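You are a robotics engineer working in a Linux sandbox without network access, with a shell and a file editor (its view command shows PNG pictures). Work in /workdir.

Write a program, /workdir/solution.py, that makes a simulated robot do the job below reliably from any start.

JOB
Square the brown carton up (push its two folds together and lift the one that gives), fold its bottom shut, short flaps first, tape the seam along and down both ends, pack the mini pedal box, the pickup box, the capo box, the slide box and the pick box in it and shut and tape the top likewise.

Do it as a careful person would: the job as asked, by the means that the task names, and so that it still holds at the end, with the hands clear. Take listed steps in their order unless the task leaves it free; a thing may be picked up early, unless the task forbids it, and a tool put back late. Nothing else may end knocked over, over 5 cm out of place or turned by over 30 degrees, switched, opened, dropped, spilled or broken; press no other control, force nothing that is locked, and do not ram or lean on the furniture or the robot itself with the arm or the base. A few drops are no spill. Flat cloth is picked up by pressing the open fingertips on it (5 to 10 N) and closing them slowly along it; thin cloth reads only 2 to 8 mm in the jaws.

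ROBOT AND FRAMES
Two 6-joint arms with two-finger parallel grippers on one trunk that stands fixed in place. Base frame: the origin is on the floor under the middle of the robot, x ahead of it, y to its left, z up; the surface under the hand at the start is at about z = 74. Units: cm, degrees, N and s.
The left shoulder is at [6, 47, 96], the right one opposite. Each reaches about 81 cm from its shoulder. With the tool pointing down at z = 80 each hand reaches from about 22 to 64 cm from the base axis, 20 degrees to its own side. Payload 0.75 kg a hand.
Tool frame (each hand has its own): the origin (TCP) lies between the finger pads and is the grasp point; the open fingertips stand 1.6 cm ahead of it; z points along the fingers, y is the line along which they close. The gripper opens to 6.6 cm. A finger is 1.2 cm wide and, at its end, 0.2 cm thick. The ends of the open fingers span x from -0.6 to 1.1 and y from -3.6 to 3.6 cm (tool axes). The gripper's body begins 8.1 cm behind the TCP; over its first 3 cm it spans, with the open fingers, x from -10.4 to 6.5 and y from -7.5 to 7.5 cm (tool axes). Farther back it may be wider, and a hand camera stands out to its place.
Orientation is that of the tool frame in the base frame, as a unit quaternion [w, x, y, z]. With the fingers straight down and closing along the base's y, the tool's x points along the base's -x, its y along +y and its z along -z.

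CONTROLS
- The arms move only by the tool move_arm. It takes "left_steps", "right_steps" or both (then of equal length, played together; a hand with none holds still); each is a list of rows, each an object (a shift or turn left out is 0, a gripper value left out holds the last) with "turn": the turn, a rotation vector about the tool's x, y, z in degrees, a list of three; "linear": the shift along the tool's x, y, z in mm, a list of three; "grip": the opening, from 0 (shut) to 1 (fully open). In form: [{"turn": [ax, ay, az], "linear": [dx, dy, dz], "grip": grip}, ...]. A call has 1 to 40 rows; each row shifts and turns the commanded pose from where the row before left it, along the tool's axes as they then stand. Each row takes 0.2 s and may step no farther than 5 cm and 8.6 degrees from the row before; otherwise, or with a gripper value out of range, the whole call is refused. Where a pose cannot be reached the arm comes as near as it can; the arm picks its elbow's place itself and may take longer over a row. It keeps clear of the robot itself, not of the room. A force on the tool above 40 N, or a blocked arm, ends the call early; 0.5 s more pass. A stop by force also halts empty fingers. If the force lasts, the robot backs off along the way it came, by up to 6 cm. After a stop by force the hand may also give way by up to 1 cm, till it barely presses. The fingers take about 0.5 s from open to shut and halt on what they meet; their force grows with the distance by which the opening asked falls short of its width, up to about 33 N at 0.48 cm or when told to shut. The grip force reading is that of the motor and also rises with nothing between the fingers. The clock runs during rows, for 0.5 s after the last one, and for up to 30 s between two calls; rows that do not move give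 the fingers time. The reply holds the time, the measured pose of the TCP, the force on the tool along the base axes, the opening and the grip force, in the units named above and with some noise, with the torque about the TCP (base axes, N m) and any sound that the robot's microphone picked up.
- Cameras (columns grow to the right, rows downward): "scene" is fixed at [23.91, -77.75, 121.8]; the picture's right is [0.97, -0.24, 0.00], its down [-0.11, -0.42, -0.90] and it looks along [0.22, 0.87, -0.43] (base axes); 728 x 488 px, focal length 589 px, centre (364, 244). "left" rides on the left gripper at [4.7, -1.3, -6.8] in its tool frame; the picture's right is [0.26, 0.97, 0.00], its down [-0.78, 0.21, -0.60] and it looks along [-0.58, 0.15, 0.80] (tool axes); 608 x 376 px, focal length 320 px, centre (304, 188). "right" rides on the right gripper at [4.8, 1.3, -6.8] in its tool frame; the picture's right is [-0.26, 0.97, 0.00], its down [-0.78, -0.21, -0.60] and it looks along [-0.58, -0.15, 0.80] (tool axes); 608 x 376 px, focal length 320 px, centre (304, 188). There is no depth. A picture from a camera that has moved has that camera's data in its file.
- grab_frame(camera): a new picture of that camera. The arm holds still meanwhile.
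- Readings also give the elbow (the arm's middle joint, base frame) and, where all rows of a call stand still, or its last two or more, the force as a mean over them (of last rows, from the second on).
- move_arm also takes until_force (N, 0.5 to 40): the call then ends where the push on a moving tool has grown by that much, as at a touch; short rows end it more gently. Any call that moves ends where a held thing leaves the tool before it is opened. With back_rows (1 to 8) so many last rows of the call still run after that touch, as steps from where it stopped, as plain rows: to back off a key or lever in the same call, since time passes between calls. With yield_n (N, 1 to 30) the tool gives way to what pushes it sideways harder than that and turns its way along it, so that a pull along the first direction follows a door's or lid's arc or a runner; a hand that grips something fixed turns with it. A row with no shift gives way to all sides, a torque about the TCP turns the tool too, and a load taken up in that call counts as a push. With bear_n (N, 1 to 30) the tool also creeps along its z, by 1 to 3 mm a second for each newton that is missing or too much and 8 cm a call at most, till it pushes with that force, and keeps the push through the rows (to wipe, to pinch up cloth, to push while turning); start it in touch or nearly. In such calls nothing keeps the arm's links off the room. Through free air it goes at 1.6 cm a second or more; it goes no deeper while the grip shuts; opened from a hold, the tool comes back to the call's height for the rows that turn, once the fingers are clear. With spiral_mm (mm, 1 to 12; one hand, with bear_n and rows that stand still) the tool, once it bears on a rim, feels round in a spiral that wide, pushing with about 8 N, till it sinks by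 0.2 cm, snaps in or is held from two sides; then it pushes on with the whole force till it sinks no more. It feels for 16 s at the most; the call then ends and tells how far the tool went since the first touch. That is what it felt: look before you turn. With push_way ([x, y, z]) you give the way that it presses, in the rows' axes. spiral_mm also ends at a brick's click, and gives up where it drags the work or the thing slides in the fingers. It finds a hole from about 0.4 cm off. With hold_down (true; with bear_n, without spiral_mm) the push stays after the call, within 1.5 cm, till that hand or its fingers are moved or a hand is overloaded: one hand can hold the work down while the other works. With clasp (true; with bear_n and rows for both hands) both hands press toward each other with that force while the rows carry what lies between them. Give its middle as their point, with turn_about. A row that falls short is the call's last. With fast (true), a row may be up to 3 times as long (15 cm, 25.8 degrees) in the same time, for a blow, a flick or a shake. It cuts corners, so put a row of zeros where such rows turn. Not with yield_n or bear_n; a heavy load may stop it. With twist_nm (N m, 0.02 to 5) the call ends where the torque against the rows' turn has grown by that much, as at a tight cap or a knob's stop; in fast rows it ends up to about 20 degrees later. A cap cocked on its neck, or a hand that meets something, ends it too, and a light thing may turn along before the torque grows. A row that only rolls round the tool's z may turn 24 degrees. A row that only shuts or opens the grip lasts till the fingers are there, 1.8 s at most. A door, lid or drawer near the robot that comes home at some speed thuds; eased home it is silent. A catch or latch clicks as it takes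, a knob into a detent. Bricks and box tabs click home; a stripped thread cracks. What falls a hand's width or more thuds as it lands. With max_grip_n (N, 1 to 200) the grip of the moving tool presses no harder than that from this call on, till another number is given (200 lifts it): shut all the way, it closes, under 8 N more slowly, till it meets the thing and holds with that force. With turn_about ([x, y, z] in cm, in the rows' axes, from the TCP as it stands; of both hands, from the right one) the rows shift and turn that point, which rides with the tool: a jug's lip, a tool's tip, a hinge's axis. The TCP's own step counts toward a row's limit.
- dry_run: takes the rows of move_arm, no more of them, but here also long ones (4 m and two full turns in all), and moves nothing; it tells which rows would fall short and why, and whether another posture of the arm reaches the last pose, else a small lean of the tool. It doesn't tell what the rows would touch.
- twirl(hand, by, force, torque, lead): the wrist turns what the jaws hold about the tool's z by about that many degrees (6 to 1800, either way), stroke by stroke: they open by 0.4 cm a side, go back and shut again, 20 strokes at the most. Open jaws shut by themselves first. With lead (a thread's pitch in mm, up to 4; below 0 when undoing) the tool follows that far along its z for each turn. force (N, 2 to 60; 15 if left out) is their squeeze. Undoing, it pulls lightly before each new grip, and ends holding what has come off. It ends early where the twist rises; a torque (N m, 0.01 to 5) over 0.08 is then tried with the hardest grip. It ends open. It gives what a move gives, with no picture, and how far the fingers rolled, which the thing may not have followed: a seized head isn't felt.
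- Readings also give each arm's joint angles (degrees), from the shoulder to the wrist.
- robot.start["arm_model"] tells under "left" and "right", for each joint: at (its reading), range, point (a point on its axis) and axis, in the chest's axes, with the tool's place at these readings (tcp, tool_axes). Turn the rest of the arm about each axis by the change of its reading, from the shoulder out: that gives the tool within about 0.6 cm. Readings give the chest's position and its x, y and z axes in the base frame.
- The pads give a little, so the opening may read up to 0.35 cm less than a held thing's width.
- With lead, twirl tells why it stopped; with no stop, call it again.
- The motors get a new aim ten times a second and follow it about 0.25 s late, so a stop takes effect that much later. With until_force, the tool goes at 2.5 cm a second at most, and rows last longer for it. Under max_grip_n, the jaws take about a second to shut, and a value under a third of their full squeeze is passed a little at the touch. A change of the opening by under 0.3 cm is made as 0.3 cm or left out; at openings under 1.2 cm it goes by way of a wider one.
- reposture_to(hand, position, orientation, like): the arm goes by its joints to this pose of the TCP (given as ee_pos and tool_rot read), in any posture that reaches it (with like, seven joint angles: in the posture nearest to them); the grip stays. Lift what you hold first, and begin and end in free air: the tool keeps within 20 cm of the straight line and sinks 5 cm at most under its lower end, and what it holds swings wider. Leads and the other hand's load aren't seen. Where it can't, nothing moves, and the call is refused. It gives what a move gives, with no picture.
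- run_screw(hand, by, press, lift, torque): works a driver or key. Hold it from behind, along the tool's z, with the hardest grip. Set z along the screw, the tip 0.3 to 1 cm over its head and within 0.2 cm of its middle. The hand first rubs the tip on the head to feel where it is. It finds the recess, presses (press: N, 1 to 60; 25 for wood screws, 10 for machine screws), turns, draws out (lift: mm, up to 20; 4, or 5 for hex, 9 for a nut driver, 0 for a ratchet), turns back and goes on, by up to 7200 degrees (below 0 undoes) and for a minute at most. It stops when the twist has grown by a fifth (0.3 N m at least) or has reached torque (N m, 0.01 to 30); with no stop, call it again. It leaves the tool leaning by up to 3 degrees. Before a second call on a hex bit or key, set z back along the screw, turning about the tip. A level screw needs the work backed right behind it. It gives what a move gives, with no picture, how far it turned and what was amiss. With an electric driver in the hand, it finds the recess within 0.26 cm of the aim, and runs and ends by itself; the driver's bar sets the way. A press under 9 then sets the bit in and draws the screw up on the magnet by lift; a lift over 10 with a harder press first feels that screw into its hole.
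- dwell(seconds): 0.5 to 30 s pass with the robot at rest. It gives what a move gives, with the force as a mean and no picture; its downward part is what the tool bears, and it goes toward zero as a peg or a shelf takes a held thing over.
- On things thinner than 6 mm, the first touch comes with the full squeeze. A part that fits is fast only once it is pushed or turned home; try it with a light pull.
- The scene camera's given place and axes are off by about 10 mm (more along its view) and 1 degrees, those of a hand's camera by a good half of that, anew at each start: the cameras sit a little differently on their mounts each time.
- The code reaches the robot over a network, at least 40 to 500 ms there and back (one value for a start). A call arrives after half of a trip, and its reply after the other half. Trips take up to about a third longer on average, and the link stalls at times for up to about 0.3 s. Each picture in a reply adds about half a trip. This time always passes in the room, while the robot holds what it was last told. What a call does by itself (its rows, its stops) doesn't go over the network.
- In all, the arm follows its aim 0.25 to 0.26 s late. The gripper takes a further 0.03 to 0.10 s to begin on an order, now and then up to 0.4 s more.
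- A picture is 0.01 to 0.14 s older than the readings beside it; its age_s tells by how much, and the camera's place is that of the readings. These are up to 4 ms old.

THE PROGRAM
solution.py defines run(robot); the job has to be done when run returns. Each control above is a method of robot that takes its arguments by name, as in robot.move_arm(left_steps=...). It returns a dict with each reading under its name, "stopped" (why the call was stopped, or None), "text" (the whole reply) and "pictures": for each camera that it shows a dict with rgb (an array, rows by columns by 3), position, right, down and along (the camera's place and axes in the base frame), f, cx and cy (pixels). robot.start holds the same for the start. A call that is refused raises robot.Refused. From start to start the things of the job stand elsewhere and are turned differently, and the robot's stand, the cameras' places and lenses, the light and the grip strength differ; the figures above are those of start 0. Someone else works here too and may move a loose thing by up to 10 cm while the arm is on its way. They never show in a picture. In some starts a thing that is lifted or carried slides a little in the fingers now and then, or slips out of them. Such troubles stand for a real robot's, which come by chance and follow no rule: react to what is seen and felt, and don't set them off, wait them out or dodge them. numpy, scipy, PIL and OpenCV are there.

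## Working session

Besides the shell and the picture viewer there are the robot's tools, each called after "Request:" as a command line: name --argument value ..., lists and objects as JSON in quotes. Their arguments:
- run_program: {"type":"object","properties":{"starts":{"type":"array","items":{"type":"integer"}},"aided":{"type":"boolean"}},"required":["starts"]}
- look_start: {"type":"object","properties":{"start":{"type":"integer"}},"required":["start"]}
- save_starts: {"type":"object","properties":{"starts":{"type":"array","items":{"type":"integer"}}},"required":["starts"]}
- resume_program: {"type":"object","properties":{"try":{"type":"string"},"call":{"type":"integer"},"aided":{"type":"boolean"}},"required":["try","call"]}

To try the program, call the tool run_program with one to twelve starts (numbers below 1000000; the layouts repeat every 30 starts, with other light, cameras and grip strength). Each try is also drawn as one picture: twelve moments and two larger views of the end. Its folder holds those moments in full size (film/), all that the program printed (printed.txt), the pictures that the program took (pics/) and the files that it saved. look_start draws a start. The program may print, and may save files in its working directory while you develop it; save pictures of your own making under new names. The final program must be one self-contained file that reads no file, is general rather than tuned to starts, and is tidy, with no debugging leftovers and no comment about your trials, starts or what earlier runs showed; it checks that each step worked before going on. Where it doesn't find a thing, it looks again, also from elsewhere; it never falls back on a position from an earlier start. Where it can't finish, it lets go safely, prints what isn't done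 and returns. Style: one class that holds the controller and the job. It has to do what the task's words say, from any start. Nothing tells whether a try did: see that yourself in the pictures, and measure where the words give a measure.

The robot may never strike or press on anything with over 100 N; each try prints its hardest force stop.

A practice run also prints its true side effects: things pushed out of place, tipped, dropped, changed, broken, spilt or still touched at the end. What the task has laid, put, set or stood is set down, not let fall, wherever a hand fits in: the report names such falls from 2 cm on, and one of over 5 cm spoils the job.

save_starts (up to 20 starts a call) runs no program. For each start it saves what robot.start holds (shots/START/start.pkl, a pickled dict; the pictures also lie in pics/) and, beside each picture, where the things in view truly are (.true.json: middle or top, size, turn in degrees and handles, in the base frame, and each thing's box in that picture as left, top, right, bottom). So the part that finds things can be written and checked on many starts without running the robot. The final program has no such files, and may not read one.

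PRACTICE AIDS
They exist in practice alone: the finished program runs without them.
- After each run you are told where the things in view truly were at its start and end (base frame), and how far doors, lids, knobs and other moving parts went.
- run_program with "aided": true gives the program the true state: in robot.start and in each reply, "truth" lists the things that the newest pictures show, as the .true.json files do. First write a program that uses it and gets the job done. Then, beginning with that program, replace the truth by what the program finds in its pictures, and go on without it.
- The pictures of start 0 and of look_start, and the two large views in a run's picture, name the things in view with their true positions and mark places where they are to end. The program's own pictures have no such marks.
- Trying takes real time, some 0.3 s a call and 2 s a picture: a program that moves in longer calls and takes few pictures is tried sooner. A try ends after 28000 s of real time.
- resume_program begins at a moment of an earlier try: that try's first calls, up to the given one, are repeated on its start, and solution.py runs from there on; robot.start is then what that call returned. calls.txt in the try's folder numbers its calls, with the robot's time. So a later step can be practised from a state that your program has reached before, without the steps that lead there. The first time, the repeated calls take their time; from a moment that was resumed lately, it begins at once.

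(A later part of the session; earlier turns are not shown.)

View /workdir/tmp/in.png

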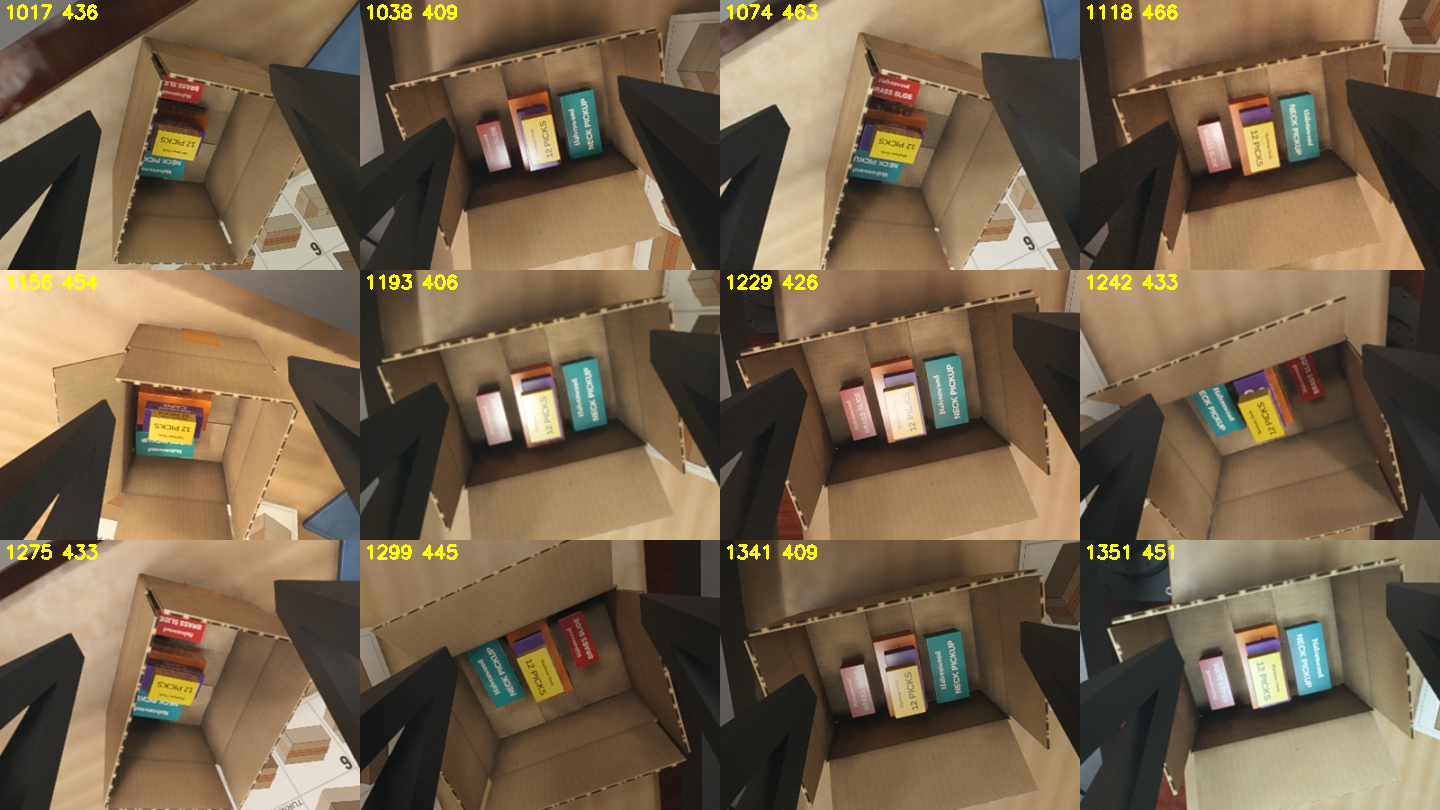

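View /workdir/tmp/s.png

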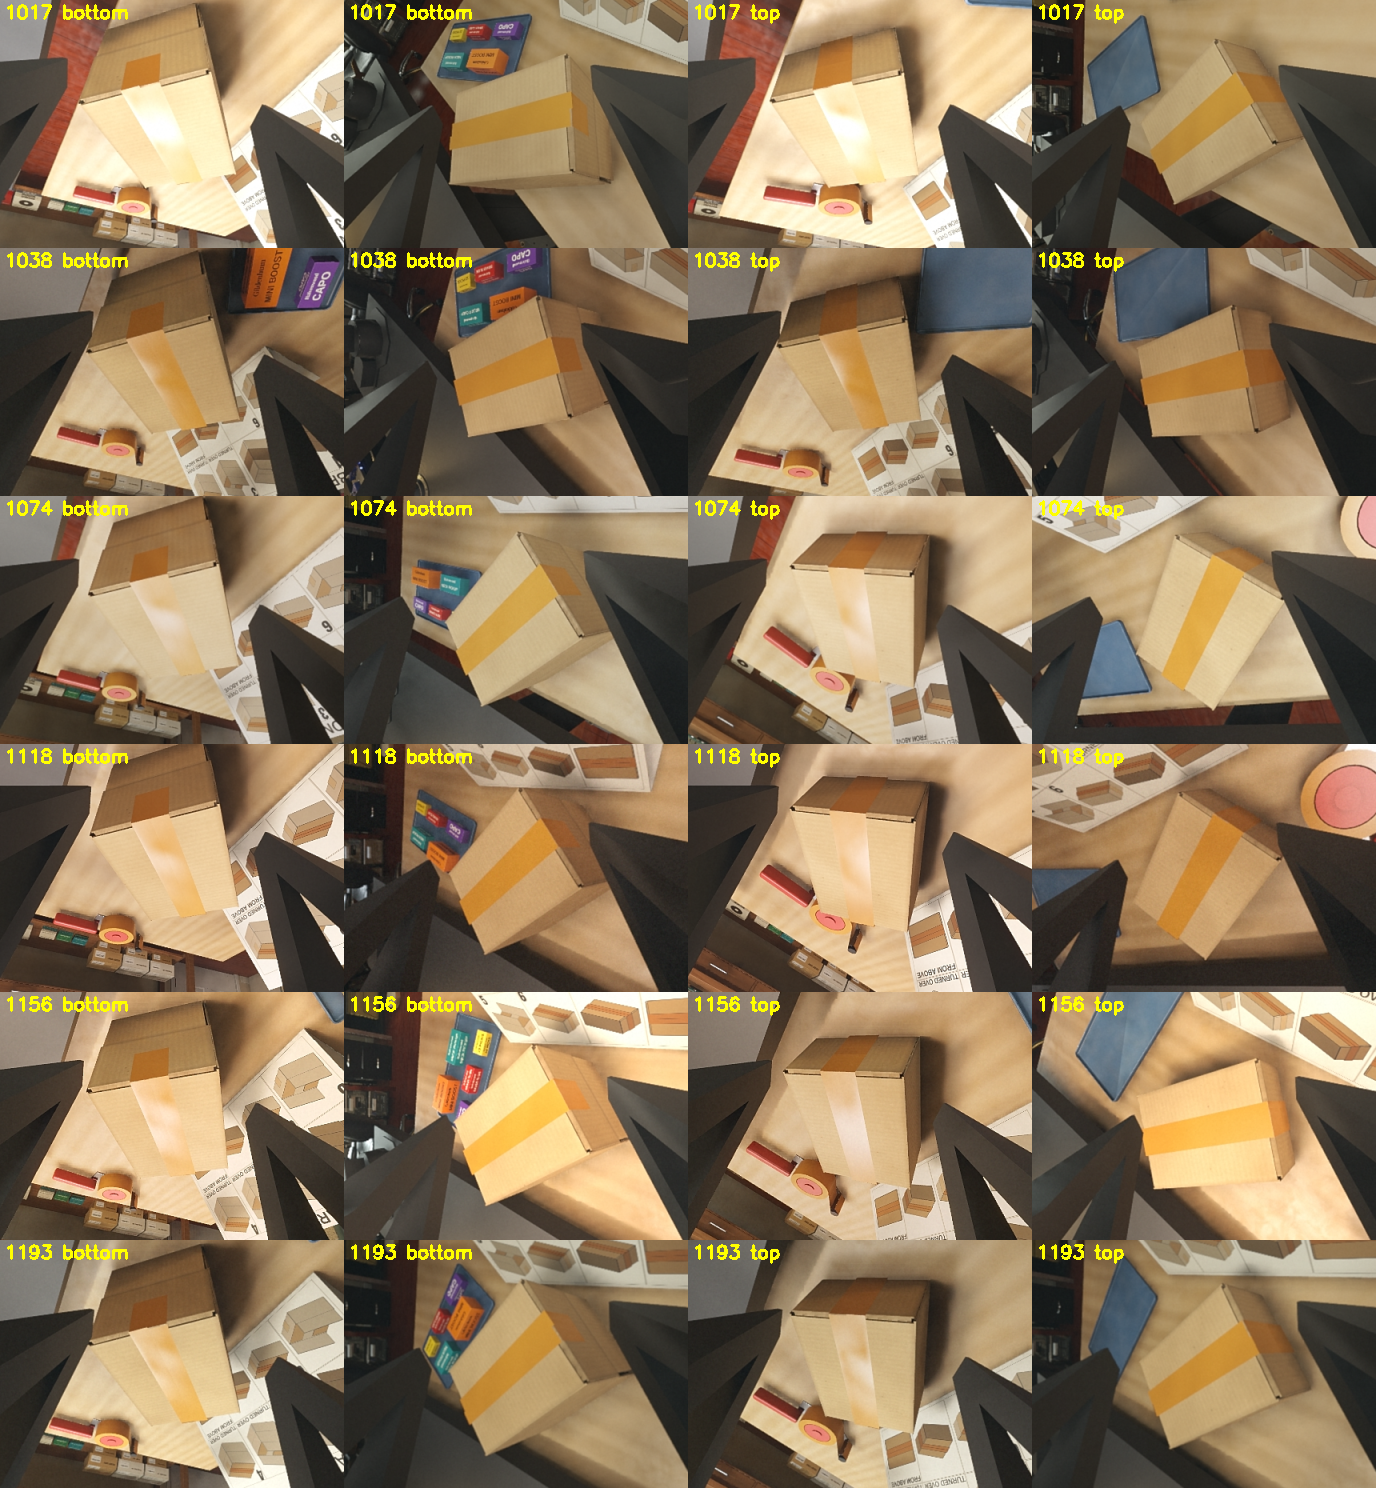

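View /workdir/tmp/s2.png

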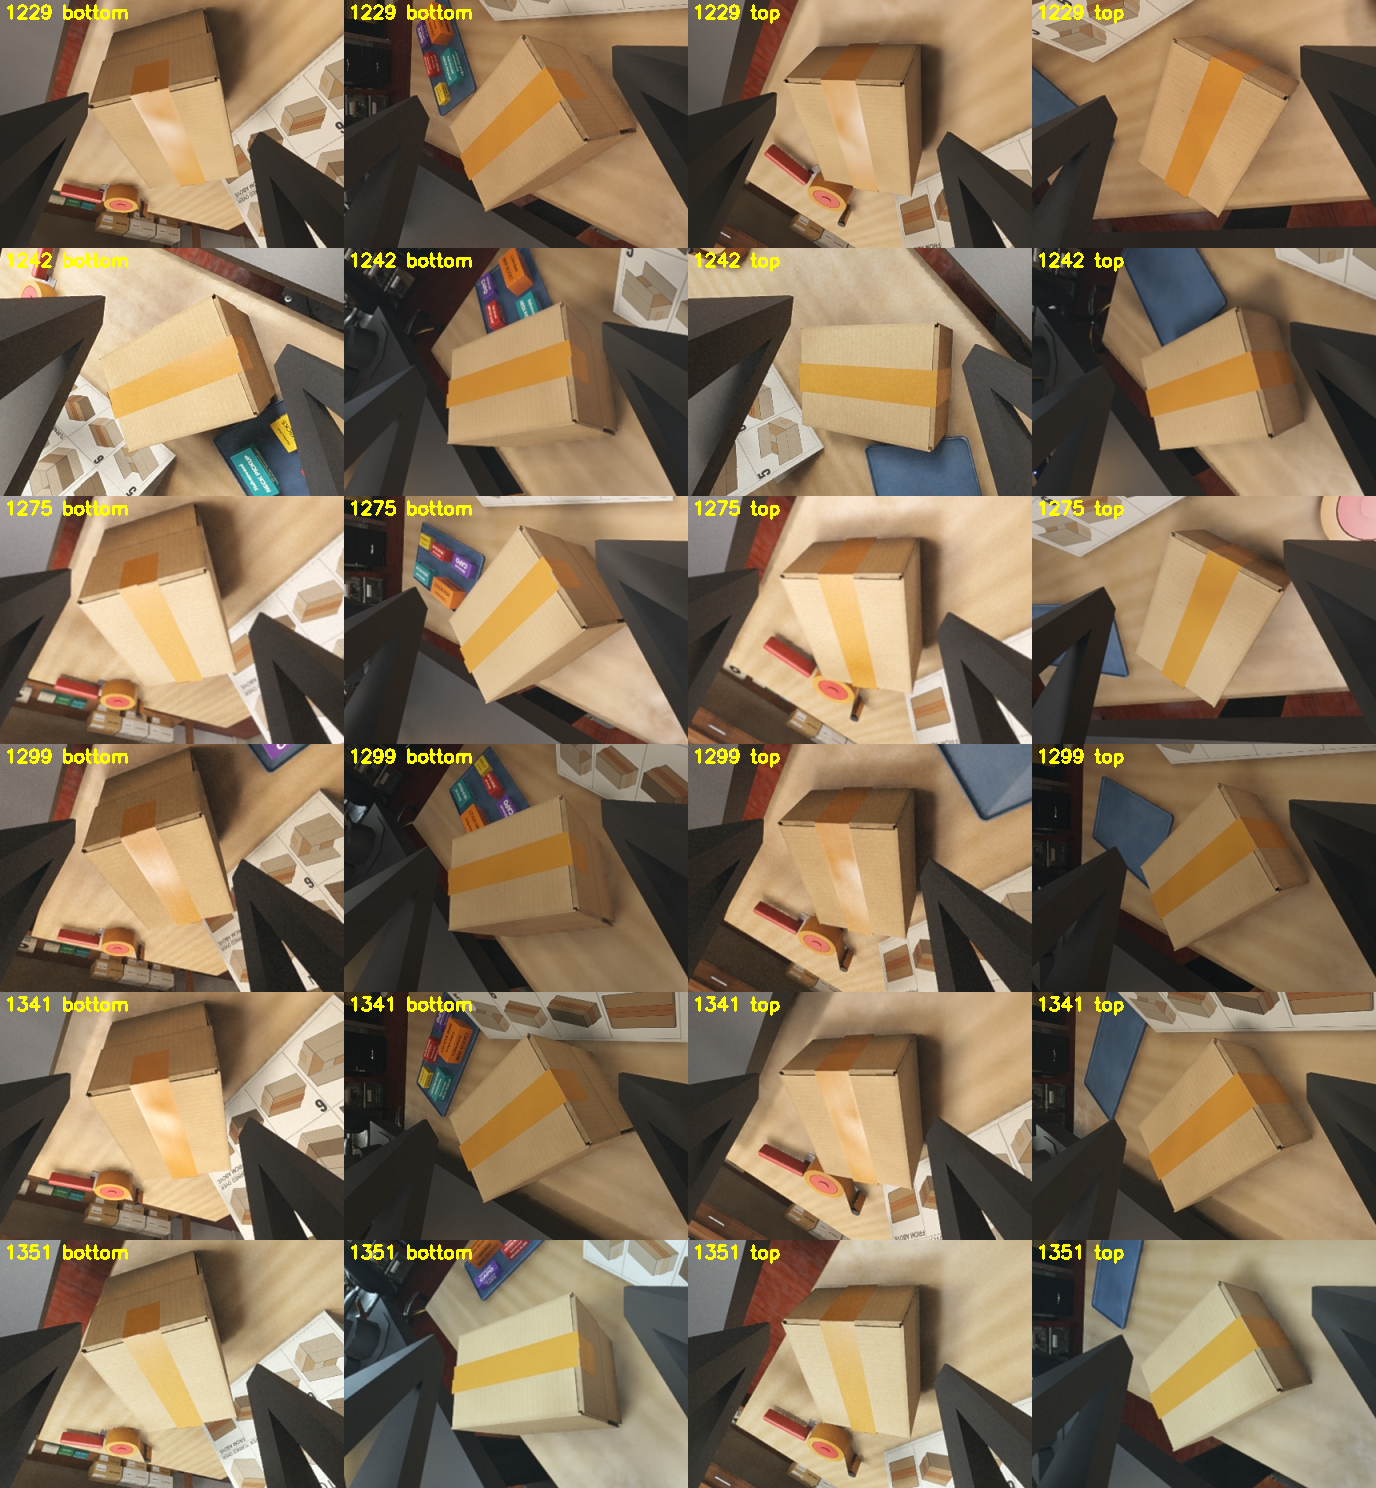

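```bash
cd /workdir && cat tmp/inside.py; echo ------; cat tmp/tapes.py; echo ------; cat tmp/ends.py
```

```text
import sys,glob,os,re,cv2,numpy as np
run=sys.argv[1]
ds=sorted(glob.glob(f'runs/{run}_start*'),key=lambda d:int(d.split('start')[1]))
ims=[]
for d in ds:
    fs=sorted([f for f in glob.glob(d+'/pics/*right.png')],key=lambda f:int(os.path.basename(f).split('_')[0]))
    n=[int(os.path.basename(f).split('_')[0]) for f in fs]
    best=None
    for f,k in zip(fs,n):
        if k<300: continue
        im=cv2.imread(f); c=im[60:260,200:420].astype(float); b,g,r=c[...,0],c[...,1],c[...,2]
        teal=((g>r*1.25+5)&(b>r*1.2+5)&(g>b*.93)&(g>70)).sum()
        purple=((b>g*1.15)&(r>g*1.02)&(b>80)).sum()
        if teal>500 and purple>40: best=f if best is None or k>int(os.path.basename(best)[:3])+2 else best
    f=best or fs[0]
    im=cv2.resize(cv2.imread(f)[30:330,100:500],None,fx=.9,fy=.9,interpolation=cv2.INTER_AREA)
    cv2.putText(im,d.split('start')[1]+' '+os.path.basename(f)[:3],(4,18),0,.6,(0,255,255),2); ims.append(im)
while len(ims)%4: ims.append(np.zeros_like(ims[0]))
cv2.imwrite('tmp/s.png',np.vstack([np.hstack(ims[i:i+4]) for i in range(0,len(ims),4)]))
------
import sys,glob,os,cv2,numpy as np
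run=sys.argv[1]; only=sys.argv[2:]
ds=sorted(glob.glob(f'runs/{run}_start*'),key=lambda d:int(d.split('start')[1]))
rows=[]
for d in ds:
    if only and d.split('start')[1] not in only: continue
    fs=sorted([f for f in glob.glob(d+'/pics/*.png') if 'scene' not in f],key=lambda f:int(os.path.basename(f).split('_')[0]))
    n=[int(os.path.basename(f).split('_')[0]) for f in fs]; h=[os.path.basename(f).split('_')[1][0] for f in fs]
    P=[i for i in range(1,len(fs)-2) if n[i]-n[i-1]>=27 and h[i-1]=='l' and h[i]=='r' and h[i+1]=='l' and h[i+2]=='r']
    P=sorted(P+[i+2 for i in range(1,len(fs)-4) if n[i]-n[i-1]>=36 and ''.join(h[i-1:i+5])=='llrrlr'])
    first=[i for i in P if n[i]<n[P[0]]+170 and i!=P[-1]]
    print(d,[n[i] for i in P])
    ims=[]
    for i,t in ((first[-1],'bottom'),(P[-1],'top')):
        for f in fs[i+1:i+3]:
            im=cv2.resize(cv2.imread(f)[20:330,90:520],None,fx=.8,fy=.8,interpolation=cv2.INTER_AREA)
            cv2.putText(im,d.split('start')[1]+' '+t,(4,18),0,.6,(0,255,255),2); ims.append(im)
    rows.append(np.hstack(ims))
k=(len(rows)+1)//2
cv2.imwrite('tmp/s.png',np.vstack(rows[:k]))
if rows[k:]: cv2.imwrite('tmp/s2.png',np.vstack(rows[k:]))
------
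import sys,glob,cv2,numpy as np
run=sys.argv[1]
ds=sorted(glob.glob(f'runs/{run}_start*'),key=lambda d:int(d.split('start')[1]))
ims=[]
for d in ds:
    f=sorted(glob.glob(d+'/film/*.png'))[-1]
    im=cv2.imread(f)
    h,w=im.shape[:2]
    im=im[int(h*.3):,int(w*.15):int(w*.95)]
    im=cv2.resize(im,(480,int(480*im.shape[0]/im.shape[1])))
    cv2.putText(im,d.split('start')[1],(5,20),0,.7,(0,255,255),2)
    ims.append(im)
H=max(i.shape[0] for i in ims)
ims=[cv2.copyMakeBorder(i,0,H-i.shape[0],0,0,0) for i in ims]
while len(ims)%3: ims.append(np.zeros_like(ims[0]))
cv2.imwrite('tmp/s.png',np.vstack([np.hstack(ims[i:i+3]) for i in range(0,len(ims),3)]))
```

```bash
cd /workdir && python3 tmp/ends.py 079 && cp tmp/s.png tmp/ends079.png && ls -ld --time-style=full-iso runs/07[6-9]_start* | awk '{print $6,$7,$9}' | sort | sed -n '1p;10p;11p;22p;23p;34p;35p;46p'; cat fin.sh; ls; ls src 2>/dev/null; grep -n "def \|^[A-Z_]* = " solution.py | sed -n 1,260p
```

```text
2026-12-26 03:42:50.685007103 runs/076_start162
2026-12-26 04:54:29.113212595 runs/076_start168
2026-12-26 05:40:46.421345368 runs/077_start194
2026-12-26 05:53:46.745382672 runs/077_start185
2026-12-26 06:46:26.905533747 runs/078_start208
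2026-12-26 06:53:24.217553698 runs/078_start205
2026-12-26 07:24:19.561642395 runs/079_start1275
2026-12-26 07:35:14.101673686 runs/079_start1156
#!/bin/bash
# ./fin.sh : final build (notes stripped)
cd /workdir; cat src/[a-z]_*.py | grep -v '^ *self\.note(' > solution.py; python3 -m py_compile solution.py && grep -n "note" solution.py; python3 -m pyflakes solution.py 2>/dev/null; wc -l solution.py
__pycache__
dev
dv.sh
fin.sh
last.sh
lg.sh
mk.sh
pics
runs
shots
solution.py
src
start0
tl.sh
tmp
a_geom.py
b_things.py
c_vision.py
c_w_fit.py
d_control.py
e_look.py
f_square.py
g_carton.py
h_tape.py
i_pack.py
y_job.py
z_run.py
17:HANDS = ('left', 'right')
18:OTHER = {'left': 'right', 'right': 'left'}
19:TABLE = 74.0
32:def vec(*values):
36:def norm(v):
40:def unit(v):
44:def sin(degrees):
48:def cos(degrees):
52:def atan(y, x):
56:def wrap(degrees, period=360):
60:def grid(*ranges):
65:def shift(x=0.0, y=0.0, z=0.0):
72:def turn(axis, degrees):
81:def stand(x, y, z, yaw):
85:def lean(toward, degrees):
93:def origin(frame):
97:def yaw_of(frame):
101:def invert(frame):
109:def apply(frame, points):
113:def step_frame(step):
120:def step_between(a, b):
126:def part_way(path, share):
132:def glide(start, goal, share):
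138:def ramp(*values, count=5):
143:def join(*paths):
150:def block(frame, *size):
154:def ring(frame, radius, count):
160:def moved(frame, solid):
164:def distance(points, solid):
175:def outline(solid, spacing=2.5):
186:SHOULDER = {'left': vec(6, 47, 96), 'right': vec(6, -47, 96)}
187:JOINT_SIGN = {'left': vec(-1, 1, 1, -1, 1, -1), 'right': np.ones(6)}
190:JOINT_LOW = vec(-174, -103, 3, -174, 10, -174.5)
191:JOINT_HIGH = vec(174, 69, 177, 174, 122, 174.5)
193:STIFFNESS = vec(2.65, 2.65, 3.5, 1.25, 1.4, 1.0)
194:OPEN = 6.6
196:TIPS = shift(-0.25, 0, -1.6)
197:TIP_CORNERS = np.array([(x, y, 0) for x in (-0.6, 0.6) for y in (-0.2, 0.2)])
198:PLATFORM = [block(shift(-1.5, 0, 64.8), 40, 200, 40)]
201:FINGER_BALLS = np.array(
205:PALM_BALLS = np.array(
212:def arm_frames(hand, q):
219:def forward(hand, q):
223:def wrist_of(tool):
227:def inverse(hand, tool):
238:def lag(q, drive):
245:def pressing(hand, tools, points, forces):
253:def pressed(hand, tools, forces):
258:def slack(hand, paths):
270:def hand_balls(hand, opening):
277:def arm_balls(hand, q, balls):
285:def read_tool(hand, reading):
292:def read_joints(hand, reading):
296:def read_camera(picture):
304:REST = {hand: inverse(hand, shift(34, 38 * side, 108) @ lean(0, 0)) for hand, side in zip(HANDS, (1, -1))}
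311:BOXES = {
318:TRAY = [block(shift(0, 0, 0.2), 32, 19, 0.4)] + [
322:SHEET = turn('y', -60) @ shift(15.2)
323:LEAFLET = [block(SHEET @ shift(0, 0, -4), 31.4, 43, 8), block(shift(13, 0, 5), 12, 43, 10)]
324:LEAFLET_EDGES = [block(SHEET, 30.4, 42, 0)]
327:GUN_MIDDLE = TABLE + 2.9
328:GUN_HANDLE = [block(shift(-9, -1.6, 0), 12.8, 2.2, 3.2)]
329:GUN_HEAD = [block(stand(3.4, 0.9, 0, yaw), 10.6, 4.4, 5.8) for yaw in (0, 45, 90, 135)] + [
333:GUN_EDGES = ([block(shift(-9.05, -1.65, 0), 12.7, 2.1, 3)] + ring(shift(3.4, 0.9, 2.4), 5.4, 28)
337:GUN_DROOP = 56
339:PRIED = 2.305
346:TOP = HINGE_HEIGHT[0] + CARD / 2
349:CARD_TINT = vec(1.2, 1, 0.71)
351:AJAR = 8
355:SEAM = np.array([(20, 0, 100), (14.5, -5.5, 102), (12, 3, 102), (3, 3, 92), (-5, 3, 65), (-12.5, 3.5, 36), (-15.5, -2.3, 33),
359:def box_solid(name):
363:def gun_grip(slant, skew=0):
369:USUAL_GRIP = shift(-0.6, -0.15, -0.55) @ gun_grip(GUN_DROOP - 1.5)
372:def seam_tools(carton_frame, gun_in_hand, along, above, pitch):
378:def new_carton(frame, shear=90.0, upper=(0, 0, 0, 0), lower=(0, 0, 0, 0)):
383:def changed(thing, **changes):
387:def lying_carton(ground, shear):
392:def ground_of(carton):
396:def wall_frame(carton, k):
403:def flap_frame(carton, k, angle, lower=False):
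408:def flap_block(carton, k, angle, lower=False):
412:def carton_solid(carton, without=()):
421:SURVEY = [((-28, -10, 91, -2, 97, -13), (52, 6, 77, 5, 98, 37)),
430:ERROR_SPREAD = vec(1, 1.5, 1.5, 2.5, 2.5, 2.5, 0.6, 0.6, 0.6, 0.5, 0.5, 0.5)
431:PICTURE_SPREAD = vec(0.04, 0.04, 0.04, 0.08, 0.08, 0.08)
433:PLANES = [(shift(15, -70, TABLE + 3), (65, 120)), (shift(55, -65, TABLE - 4) @ turn('y', -55), (45, 90))]
434:FINGER_CORNERS = np.array([(x, y, z) for xs, ys, z in [((-0.35, 0.85), (0, 0.2), 1.6), ((-1.7, 1.7), (0, 1.8), -1.5),
438:def camera_frame(shot, errors):
443:def project(shot, points, camera=None):
449:def rays(shot, pixels):
453:def tinted(shot, colour):
459:def finger_mask(shot, border):
469:def free_view(shot, centres, radii):
478:def plane_to_picture(shot, plane, scale):
484:def features(shot):
508:def matches(shot_a, shot_b, found_a, found_b, tolerance):
523:def feature_tracks(shots, found, rough):
527:    def root(key):
554:def totals(index, values, count):
560:def known_heights(shots, picture, point, pixels):
570:def adjust_bundle(shots, errors, picture, point, pixels, blur):
632:DIRECTIONS = 12
634:DOUBT = 0.2
637:def edge_maps(shot):
655:def halved(shot):
661:def edge_pieces(solid):
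669:def block_pieces(*half):
679:def in_sight(shot, points, solid):
692:def looked_up(image, pixels, *layer):
698:def support(shot, pieces, camera=None):
709:def seen_pieces(shot, pieces, solid):
713:def agreement(shots, solid, around):
719:def evidence(shots, solid, around):
724:def likeness(shots, solid, around):
730:def likely_shifts(shots, solid, around, pivot, reach, swing, step=1.0):
747:def refine(shots, shape, values, steps, around):
762:def lying(carton):
766:def nudged(carton, x, y, yaw, shear):
774:def fit_walls(shots, guess, around, step=(0, 0, 0)):
782:def fit_flaps(shots, carton, around):
796:def fit_carton(shots, guess, around, reach=12, swing=24):
805:def rocked_likeness(shots, carton, around):
807:    def rocked(x, y, z, roll, pitch, yaw):
814:def fit_level(shots, solid, frame, around):
816:    def place(x, y, yaw):
824:def white_balance(shots, points):
835:def tints(shot, *colours):
841:def colour_share(shots, colours, points):
850:def shows_colour(shots, colour, part):
858:def raster(half):
862:def coloured_places(shots, colours, patch, top, centre, reach, around):
879:def find_coloured(shots, colours, patch, edges, top, guess, reach, around):
899:def find_box(shots, name, guess, reach, around):
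905:def find_gun(shots, guess, reach, around):
909:def find_grip(shots, tool):
911:    def grip(x, y, z, slant, skew):
914:    def edges(*values):
922:def find_tray(shots, guess):
926:def find_leaflet(shots, points):
941:def table_edge(shots, lines, length):
947:def taped_cells(shots, carton):
969:def Move(pose, choices, course, opening, cost=0.0):
974:def at(poses, *course):
979:def worth(room):
987:    def __init__(self, robot):
1007:    def joints(self, hand):
1012:    def tool(self, hand):
1015:    def aimed(self, hand):
1018:    def behind(self, hand):
1022:    def width(self, hand):
1025:    def command_for(self, hand, q, drive):
1029:    def rows(self, hand, track):
1040:    def play(self, tracks, openings=None, rest=0, free=False, **feel):
1089:    def follow(self, paths, step=1.2, swing=6.0, **options):
1103:    def grip(self, **openings):
1106:    def holds(self, hand, widths):
1109:    def take_hold(self, hand, what, widths, *legs):
1122:    def carry(self, names, solid, put_back):
1126:    def wait(self, seconds):
1129:    def picture(self, hand):
1141:    def correct(self, shot):
1149:    def solids(self):
1162:    def packed(self):
1168:    def daring(self):
1173:    def least_room(self):
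1177:    def around(self, *skip):
1180:    def balls(self, hand, opening=None, skip=()):
1188:    def clearance(hand, q, balls, solids):
1200:    def apart(q, balls):
1207:    def judge(self, hand, paths, opening, cost, mind_other, touch=(), skip=(), **instead):
1231:    def weigh(self, moves, mind_other=True, **options):
1250:    def plan(self, purpose, *variants, **options):
1258:    def joint_track(hand, stations, step=3.6, swing=7.5):
1270:    def route(self, hand, goal, balls, other_q):
1274:        def room(q):
1278:        def stations(q):
1284:        def clear(a, b):
1303:    def travel(self, goals, openings=None, rest=0):
1325:    def park(self, *hands):
1328:    def back_off(self, hand):
1330:        def room(paths):
1342:    def begin(self, poses, opening, *course):
1349:    def calibrate(self):
1365:    def balance_colours(self, shots):
1372:    def survey(self):
1391:    def look_at(self, place, hands, span=40, slants=(25, 40), faces=None, unlike=()):
1398:            def pose(bearing, slant, roll, reach, mount=self.mount[hand]):
1413:    def search(self, what, find, guess, shots=(), first=HANDS, **view):
1430:    def carton_guesses(self, reach, swing):
1445:    def find_carton(self, shots, reach=12, swing=24):
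1453:    def look_at_carton(self):
1456:    def place_carton(self, carton):
1462:    def confirm(self, what, frame, agrees):
1469:    def check_carton(self, shots):
1481:    def look_at_tape(self, end):
1501:    def look_at_gun(self, shots=()):
1502:        def find(shots):
1507:    def look_at_held_gun(self):
1509:        def show(x, y, z, bearing, pitch):
1525:    def find_box(self, shots, name, reach):
1540:    def look_at_box(self, name, shots=()):
1545:    def check_box(self, name, shots):
1556:    def stop_pose(ground, bearing, slant, roll, gap=0, up=0):
1562:    def squaring_place(self):
1566:        def stop(x, y, bearing, roll, gap):
1576:    def make_room(self):
1586:    def slide_carton(self, goal):
1590:        def press(bearing, slant, roll, share, up):
1606:    def lies_well(self):
1610:    def plan_squaring(self, ground, first):
1614:        def lifter(aside, roll, shear, gap=0, up=0):
1633:    def open_folds(self, ground, stop, lifter):
1639:        def edge(hand, pose, *place):
1642:        def fold():
1645:        def span():
1672:    def raise_walls(self):
1674:        def carry_fold(*shears, **options):
1699:    def square_up(self):
1708:    def room_for(self, frames, points, *skip):
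1712:    def footing(self, frames):
1719:    def handiness(frames):
1723:    def taping_room(self, frames):
1730:    def homing_room(self, frames):
1737:    def novelty(self, frames):
1742:    def best_place(self, paths, wish, margins, cost=0.0):
1752:    def choose_place(self, height, wish, *margins):
1757:    def closing_place(self, height):
1761:    def stand_up(self, goal):
1766:        def carried(half_turns, lift, share):
1773:        def pinch(half_turns, lift, along, skew, pitch, roll, share, back=0):
1793:    def clasp_moves(way, place, tilts, rolls):
1799:        def clasp(end, first, last, roll, share, gap=0, up=0):
1810:    def clasp_carton(self, purpose, way, moves, force):
1811:        def squeezed(shares):
1823:    def shunt_carton(self, wish, *margins):
1831:        def way(first, turned, second, aside, share):
1843:    def tip_over(self):
1847:        def way(ground, share):
1852:        def moves(ground):
1855:        def merit(ground):
1864:    def turn_over(self):
1874:    def flap_tip(self, k, angle, reach, out, up, along=0):
1884:    def with_flaps(self, walls, angles):
1888:    def fold_short_flaps(self):
1892:        def push(k, tilt, slant, more, roll, angle, out=0, up=0):
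1911:    def fold_long_flaps(self):
1915:        def push(k, along, bearing, slant, roll, angle, out=0, up=0):
1943:    def grasp_handle(self, take):
1950:    def drag_gun(self, goal):
1955:        def take(slant, skew, roll, share, back=0):
1967:    def plan_tilt(self, gun, grip, purpose):
1969:        def take(slant, skew, share, back=0, up=0):
1979:    def lift_gun(self):
1995:    def carry_gun(self, gun_in_hand):
1999:    def lay_gun_down(self, goal):
2008:    def gun_aside(self):
2013:    def gun_is_home(self):
2017:    def gun_tools(self, *course):
2020:    def plan_holds(self):
2022:        def hold(along, aside, bearing, slant, roll, up, back=0):
```

View /workdir/tmp/ends079.png

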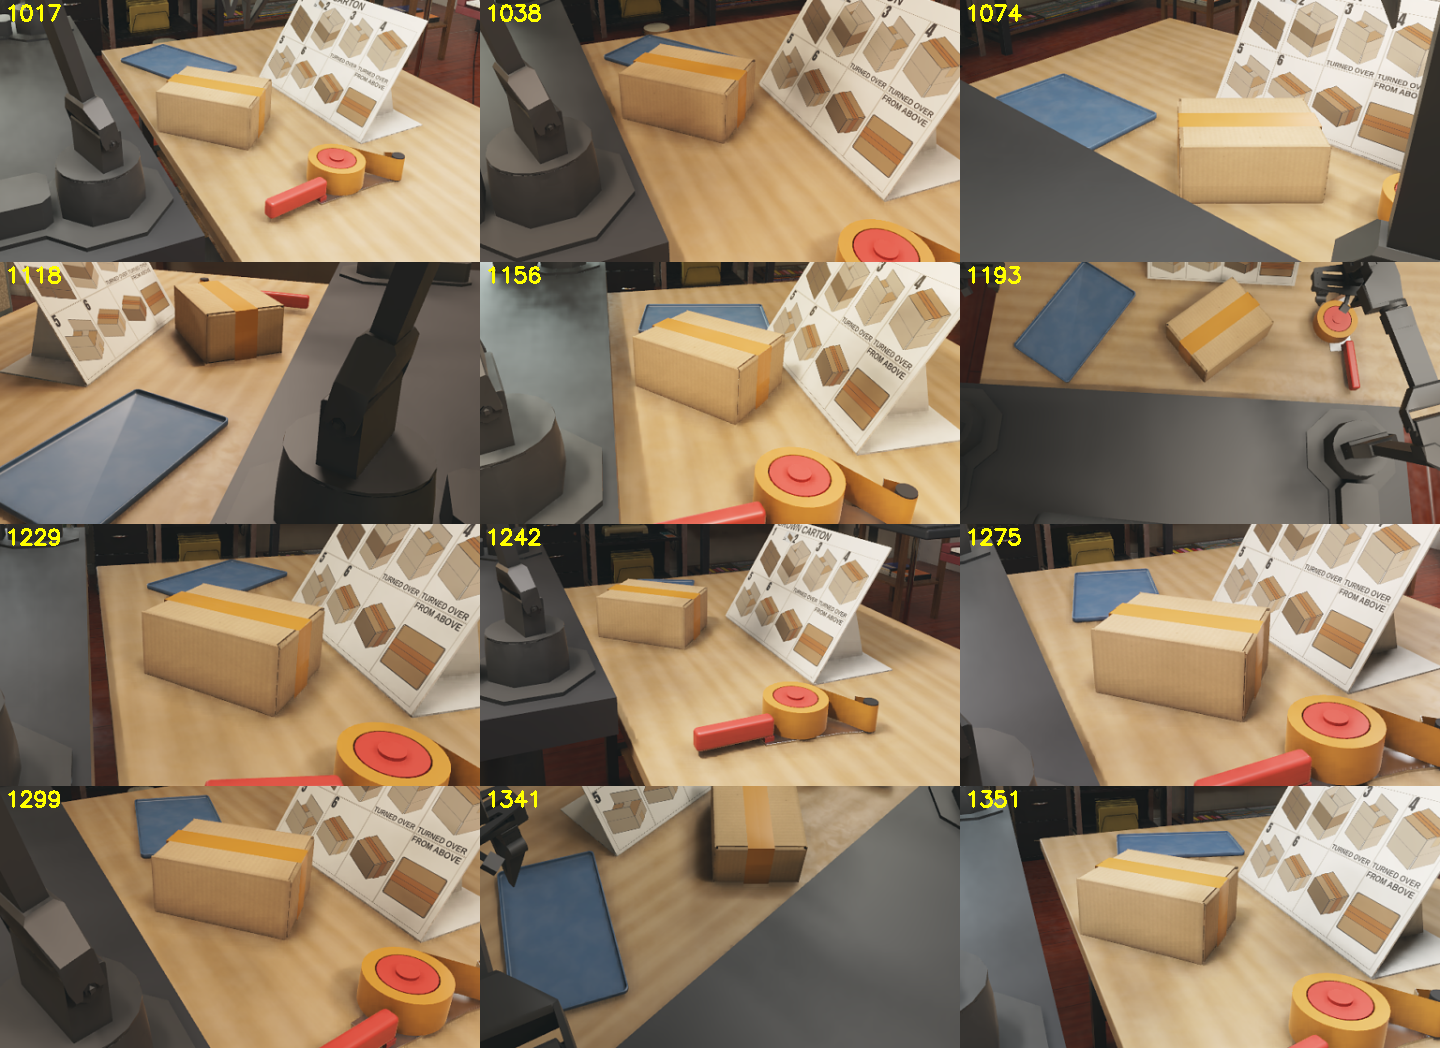

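```bash
cd /workdir && sed -n 306,360p solution.py; cat src/i_pack.py
```

```text
# ---------------------------------------------------------------- the things

# Each box's size, its colour, and its spot in the carton: along, across and above the floor.
# Those at the ends go in first, since the hand reaches the ends only over an empty middle.
BOXES = {
    'pickup box': SimpleNamespace(size=vec(9.2, 4.6, 3.2), colour=(175, 22, 0.3), spot=(6, -2.2, 0)),
    'slide box': SimpleNamespace(size=vec(7, 3.2, 3.2), colour=(3, 10, 0.52), spot=(-6, -2.4, 0)),
    'mini pedal box': SimpleNamespace(size=vec(10.2, 5.2, 4.4), colour=(24, 10, 0.66), spot=(-0.35, -1.9, 0)),
    'capo box': SimpleNamespace(size=vec(8, 3.8, 2.4), colour=(277, 25, 0.24), spot=(0, -1.9, 4.4)),
    'pick box': SimpleNamespace(size=vec(5.8, 3.6, 2), colour=(50, 9, 0.58), spot=(0, -1.9, 6.8))}
TRAY_FLOOR, TRAY_BLUE = TABLE + 0.4, (212, 25, 0.2)
TRAY = [block(shift(0, 0, 0.2), 32, 19, 0.4)] + [
    part for side in (1, -1) for part in (block(shift(15.7 * side, 0, 0.6), 0.6, 19, 1.2),
                                          block(shift(0, 9.2 * side, 0.6), 32, 0.6, 1.2))]
# The leaflet, from the middle of its foot: the sheet that leans back, the space under it, and the sheet's edges.
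SHEET = turn('y', -60) @ shift(15.2)
LEAFLET = [block(SHEET @ shift(0, 0, -4), 31.4, 43, 8), block(shift(13, 0, 5), 12, 43, 10)]
LEAFLET_EDGES = [block(SHEET, 30.4, 42, 0)]

# The tape gun lies on its side: x runs from the handle to the roller, and the roll is on the side of y.
GUN_MIDDLE = TABLE + 2.9
GUN_HANDLE = [block(shift(-9, -1.6, 0), 12.8, 2.2, 3.2)]
GUN_HEAD = [block(stand(3.4, 0.9, 0, yaw), 10.6, 4.4, 5.8) for yaw in (0, 45, 90, 135)] + [
    block(shift(11.5, -3.8, 0), 7.2, 4.8, 5.8)]
ROLLER, ROLLER_RADIUS = shift(14, -5.05, 0), 1.2
# What the pictures show of it: the edges of the handle, the roll, its hub and the roller; and where it is red.
GUN_EDGES = ([block(shift(-9.05, -1.65, 0), 12.7, 2.1, 3)] + ring(shift(3.4, 0.9, 2.4), 5.4, 28)
             + ring(shift(3.4, 0.9, 2.4), 3.8, 20) + ring(ROLLER @ shift(0, 0, 2.5), ROLLER_RADIUS, 8))
GUN_RED, RED = GUN_HANDLE + [block(stand(3.4, 0.9, 0, yaw), 6.8, 3, 1) for yaw in (0, 45, 90, 135)], (2, 13, 0.25)
# Lifted by its handle, the gun turns in the fingers till the handle meets the hand.
GUN_DROOP = 56
# At this opening the gun is prying the fingers apart, and more push would only twist it.
PRIED = 2.305

# The carton's frame lies in the middle of its tube, with x along the long walls and z toward the
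# upper flaps. The walls count counterclockwise from the long one on the side of -y.
CARD, FLAP = 0.36, 8.1
HALF_LENGTH, HALF_WIDTH = 11.0, 8.0
WALL_WIDTH, HINGE_HEIGHT = (2 * HALF_LENGTH, 2 * HALF_WIDTH) * 2, (5.05, 4.7) * 2
TOP = HINGE_HEIGHT[0] + CARD / 2
ON_FLAPS, ON_BOTTOM = TABLE + HINGE_HEIGHT[0] + FLAP, TABLE + TOP
# The red, green and blue of the card in a picture that has no colour cast.
CARD_TINT = vec(1.2, 1, 0.71)
# From this shear on, the walls no longer lie locked on each other.
AJAR = 8
# The x, y and yaw that are best for taping, for tipping over and for packing.
TAPING, TIPPING, PACKING = (37, -14, -40), (37, -16, -84), (36, -26, 12)
# The roller's way over the carton, in outline: along the seam, above it, and the gun's pitch.
SEAM = np.array([(20, 0, 100), (14.5, -5.5, 102), (12, 3, 102), (3, 3, 92), (-5, 3, 65), (-12.5, 3.5, 36), (-15.5, -2.3, 33),
                 (-15.2, -7.4, 30), (-17, -7, 62), (-19.3, 4.7, 65)])


def box_solid(name):
    return [block(np.eye(4), *BOXES[name].size)]

    # ------------------------------------------------------------ packing

    def staging_room(self, cartons):
        """Places on the table where a box can change hands, and the room that each has beside each opened carton."""
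        x, y = grid(np.arange(24, 50, 1.5), np.arange(-14, 20, 1.5))
        places = np.c_[x, y, np.full(len(x), TABLE + 1)]
        reach = np.minimum(*[62 - norm(places[:, :2] - SHOULDER[hand][:2]) for hand in HANDS])
        clear = distance(places, self.around('table', 'carton', *BOXES))
        room = np.minimum.reduce([reach / 2, x[:, 0] - self.table.near - 4, clear - 5])
        shadow = [block(shift(0, -2.5), 23, 22, 99)]
        return places, np.minimum(room, (distance(apply(invert(cartons), places), shadow) - 8) / 2)

    def packing_place(self):
        """Where the carton is to stand so that the boxes can change hands to the left of it."""
        return self.choose_place(ON_BOTTOM, PACKING, lambda paths: self.staging_room(paths[:, -1])[1].max(-1))

    def flap_move(self, goal, bent):
        """The right hand's ways to pinch the near long flap deeply, draw the carton to the goal by it and bend it."""
        start, first = self.carton.frame, self.carton.upper[0]

        def pinch(along, skew, roll, depth, share, angle, back=0):
            flap = flap_frame(changed(self.carton, frame=glide(start, goal, share)), 0, angle)
            return flap @ shift(along, 0, depth) @ turn('y', 180 + skew) @ turn('z', roll) @ TIPS @ shift(0, 0, -back)

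        along, skew, _, depth = choices = grid(range(-6, 7, 3), range(-60, 61, 10), (0, 180), (1.5, 2.5, 3.5))
        course = np.r_[0, ramp(0, 1), [1] * 16], np.r_[[first] * 6, ramp(first, bent, count=16)], np.r_[8, [0] * 22]
        move = Move(pinch, choices, course, 3.5, np.abs(along) / 8 + np.abs(skew) / 100 + depth / 3)
        return move, carton_solid(changed(self.with_flaps((0,), course[1]), frame=glide(start, goal, course[0])))

    def work_flap(self, goal, bent, rest, press):
        """Draws the open carton to a goal by its near long flap, and holds that bent till its crease has set."""
        first, (move, solid) = self.carton.upper[0], self.flap_move(goal, bent)
        self.park('left')
        pinch = self.plan('take the carton by its flap', {'right': move}, skip=self.packed, carton=solid)['right']
        self.begin({'right': pinch}, 3.5, 0, first, 8)
        self.take_hold('right', 'the flap', [CARD], pinch(0, first))
        self.follow({'right': pinch(ramp(0, 1), first)}, step=1)
        self.place_carton(changed(self.carton, frame=goal))
        self.note('towed')

        def bend(*angles):
            angles = ramp(*angles, count=8)
            crease = flap_frame(self.carton, 0, angles)
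            self.follow({'right': pressing('right', pinch(1, angles), crease, vec(0, 0, -press))}, step=1, swing=4)

        bend(first, first)
        bend(first, (first + bent) / 2)
        self.note('half')
        bend((first + bent) / 2, bent)
        self.note('bent')
        self.wait(10)
        self.note('bent')
        bend(bent, rest)
        self.follow({'right': pinch(1, rest)}, rest=1)
        self.grip(right=3.5)
        self.follow({'right': pinch(1, rest, 8)}, step=2, free=True)
        self.carton = self.with_flaps((0,), rest)

    @staticmethod
    def box_move(name, start, goal, high, toppled=False):
        """A hand's ways to take a box by its sides and to set it down at the goal.

        A box that has toppled onto its narrow side is set down so tilted that it sinks onto its broad face.
        """
        _, width, height = BOXES[name].size

        def hold(slant, roll, half_turn, tilt_start, tilt_goal, box, placed, up=0, back=0):
            tilt = np.where(placed, tilt_goal, tilt_start)
            up = up + (width * np.abs(sin(tilt)) + height * (cos(tilt) - 1)) / 2
            level = max(height / 2 - 1.9, 1 - height / 2)
            tips = shift(0, 0, level) @ lean(0, slant) @ turn('z', roll) @ shift(back / 2, 0, -back)
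            return shift(0, 0, up) @ box @ turn('z', half_turn * placed) @ turn('x', tilt) @ tips @ TIPS

        slants = (-45, -33, -24, -17, -9, 0, 9, 17, 24, 33, 45)
        tilts = (-52, 52) if toppled else (-24, -20, -16, -8, 0, 8, 16, 20, 24)
        slant, _, _, tilt_start, tilt_goal = choices = grid(slants, (0, 180), (0, 180), (-15, -8, 0, 8, 15), tilts)
        cost = np.abs(slant) / 60 + np.abs(tilt_start) / 9 + np.abs(tilt_goal) / 30
        course = np.array([start] * 3 + [goal] * 2), vec(0, 0, 0, 1, 1), vec(4, 0, 9, high, 0), vec(6, 0, 0, 0, 0)
        return Move(hold, choices, course, width + 1, cost)

    def spot_of(self, name):
        along, across, above = BOXES[name].spot
        return self.carton.frame @ stand(along, across, 1.5 * CARD - HINGE_HEIGHT[0] + above + BOXES[name].size[2] / 2, 90)

    def box_options(self, name):
        return {'skip': (name, *self.packed), 'touch': ('table', 'tray', 'carton'), 'mind_other': False}

    def transfer(self, hand, name, goal, high):
        """Picks a box up and sets it down."""
        def set_down(place, placed, above):
            self.travel({hand: hold(place, placed, above)[0]}, rest=1)
            if placed and hand == 'right':
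                self.check_carton([self.picture(hand)])
            self.boxes[name] = place
            self.follow({hand: hold(place, placed, vec(above / 2 + 1, 2))}, step=2)
            self.follow({hand: hold(place, placed, 0)}, step=0.7, rest=1)
            self.note('down', name)
            self.grip(**{hand: width + 0.7})
            if toppled and placed:
                self.toppled.remove(name)
                self.follow({hand: self.aimed(hand) @ shift(0, 0, -3.5)}, step=0.6)
            self.follow({hand: shift(0, 0, vec(2, above)) @ self.aimed(hand)}, step=1.5, free=True)

        (_, width, height), toppled = BOXES[name].size, name in self.toppled
        move = self.box_move(name, self.boxes[name], goal, high, toppled)
        hold = self.plan(f'move the {name}', {hand: move}, **self.box_options(name))[hand]
        self.park(OTHER[hand])
        self.travel({hand: hold(self.boxes[name], 0, 4, 6)[0]}, {hand: min(width + 2.4, OPEN)}, rest=1)
        self.check_box(name, [self.picture(hand)])
        start = self.boxes[name]
        self.take_hold(hand, f'the {name}', [width, height], hold(start, 0, vec(5, 0.6)), hold(start, 0))
        self.carry((name,), moved(invert(hold(start, 0)[0]) @ start, box_solid(name)), partial(set_down, start, 0, 9))
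        self.follow({hand: hold(start, 0, 9)}, step=2, free=True)
        if self.holds(hand, [width]) == toppled:
            self.toppled ^= {name}
            raise Trouble(f'the {name} lies on another face')
        set_down(goal, 1, high)

    def staging_spot(self, name):
        """Where the left hand is to put a box, so that the right one can take it."""
        places, room = self.staging_room(self.carton.frame)
        x, y, _ = places[np.argmax(room)]
        ranked = []
        for spot in stand(x, y, TABLE + BOXES[name].size[2] / 2, np.arange(0, 180, 30)):
            moves = (self.box_move(name, self.boxes[name], spot, 7, name in self.toppled),
                     self.box_move(name, spot, self.spot_of(name), 17))
            bring, pack = (self.weigh({hand: move}, **self.box_options(name)) for hand, move in zip(HANDS, moves))
            if min(bring.room, pack.room) >= self.least_room:
                ranked.append((bring.score + pack.score + worth(self.room_for(spot[None], outline(box_solid(name)), name)), spot))
        if not ranked:
            raise NoRoom(f'there is no place for the {name} to change hands')
        return max(ranked, key=lambda entry: entry[0])[1]

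    def pack(self, name):
        """Does what is next to get a box packed: making way for the hand, bringing the box near, or setting it in."""
        if self.carton.upper[0] < -28:
            with suppress(NoRoom):
                if name not in self.toppled:
                    return self.transfer('right', name, self.spot_of(name), 17)
            with suppress(NoRoom):
                return self.transfer('left', name, self.staging_spot(name), 7)
        self.work_flap(self.packing_place(), -85, -40, 15)
        return self.look_at_carton()
```

```bash
cd /workdir && cat src/y_job.py src/z_run.py; sed -n 1,16p solution.py; cat mk.sh dv.sh; ls dev
```

```text
    # ------------------------------------------------------------ the job

    def withdraw(self):
        """Puts back or lets go what a hand holds, and takes both hands clear."""
        for hand in reversed(HANDS):
            with suppress(Trouble):
                if hand == self.holder and not self.load:
                    self.grip(**{hand: min(self.width(hand) + 2.5, OPEN)})
                self.back_off(hand)
        with suppress(Trouble):
            if self.load:
                self.load.put_back()
        with suppress(Trouble):
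            self.park(*HANDS)

    def within_reach(self, action):
        """Works on the carton's upper end; where there is no room for that, moves the carton instead."""
        try:
            action()
        except NoRoom as trouble:
            print(f'Moving the carton, as {trouble}.')
            self.withdraw()
            self.cramped.append(self.carton.frame)
            self.shunt_carton(TAPING, self.taping_room, self.handiness, self.homing_room, self.novelty)

    def sealing(self, end):
        return [(f'fold the short {end} flaps', lambda: min(self.carton.upper[1::2]) > 74,
                 partial(self.within_reach, self.fold_short_flaps), self.look_at_carton),
                (f'fold the long {end} flaps', lambda: min(self.carton.upper[::2]) > 42,
                 partial(self.within_reach, self.fold_long_flaps), self.look_at_carton),
                (f'tape the {end}', lambda: end in self.taped,
                 partial(self.within_reach, self.tape), partial(self.look_at_tape, end))]

    def steps(self):
        """For each step of the job: its aim, whether that is reached, what to do for it, and how to see the outcome."""
        return [('square the carton up', lambda: self.carton.shear > 72, self.square_up, self.look_at_carton),
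                ('stand the carton up', lambda: not lying(self.carton),
                 lambda: self.stand_up(self.closing_place(ON_FLAPS)), self.look_at_carton),
                *self.sealing('bottom'),
                ('turn the carton over', lambda: self.carton.lower[0] == 90 and not lying(self.carton),
                 self.turn_over, self.look_at_carton),
                *[(f'pack the {name}', lambda name=name: name in self.packed,
                   partial(self.pack, name), partial(self.look_at_box, name)) for name in BOXES],
                ('raise the long flap again', lambda: self.carton.upper[0] > -12,
                 lambda: self.work_flap(self.closing_place(ON_BOTTOM), 46, 0, 3), self.look_at_carton),
                *self.sealing('top'),
                ('put the tape gun back', self.gun_is_home, lambda: self.drag_gun(self.gun_home), self.look_at_gun)]

    def attempt(self, aim, reached, action, look):
        """Acts and looks in turn, till the aim is reached."""
        self.setbacks, looks = 0, []
        for _ in range(TRIES):
            try:
                for each in looks:
                    each()
                if reached():
                    return
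                action()
                looks = [look]
            except Trouble as trouble:
                print(f'While trying to {aim}: {trouble}.')
                self.setbacks, looks = self.setbacks + 1, dict.fromkeys([self.look_at_carton, look])
                self.withdraw()
        raise Trouble(f'all tries to {aim} were in vain')

    def do_job(self):
        steps = self.steps()
        try:
            self.survey()
            while steps:
                self.attempt(*steps[0])
                steps.pop(0)
            print('The carton is packed and taped shut.')
        except (Trouble, self.robot.Refused, ValueError, IndexError) as trouble:
            print(f'Giving up, as {trouble}. Not done:', '; '.join(step[0] for step in steps))
        self.withdraw()


def run(robot):
    CartonPacker(robot).do_job()
"""Squares a flat carton, tapes its bottom, packs five boxes in it and tapes it shut.

Units are cm, degrees, N and s. A frame is a 4 x 4 matrix, given in the base frame unless
said otherwise. Most functions take stacks of frames, so that many candidate motions can
be judged at once. A solid is a list of blocks, each a frame with its three half sizes.
"""
import itertools
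import re
from contextlib import suppress
from functools import cache, partial
from types import SimpleNamespace

import cv2
import numpy as np
from scipy.spatial.transform import Rotation

#!/bin/bash
cd /workdir; cat "$@" > solution.py; python3 -m py_compile solution.py
#!/bin/bash
# ./dv.sh dev/xNN.py : practice build
cd /workdir; cat src/[a-y]_*.py dev/truth.py dev/harness.py "$@" > solution.py; python3 -m py_compile solution.py
ba.py
base.py
cal0.py
dev2.py
e1.py
e10.py
e11.py
e12.py
e13.py
e14.py
e15.py
e16.py
e17.py
e18.py
e19.py
e2.py
e20.py
e21.py
e22.py
e23.py
e24.py
e25.py
e26.py
e27.py
e28.py
e29.py
e3.py
e4.py
e5.py
e6.py
e7.py
e8.py
e9.py
h.py
harness.py
kin.py
layouts.py
mock.py
old_control.py
old_geom.py
s1.py
s2.py
truth.py
x1.py
x2.py
x3.py
x4.py
x5.py
```

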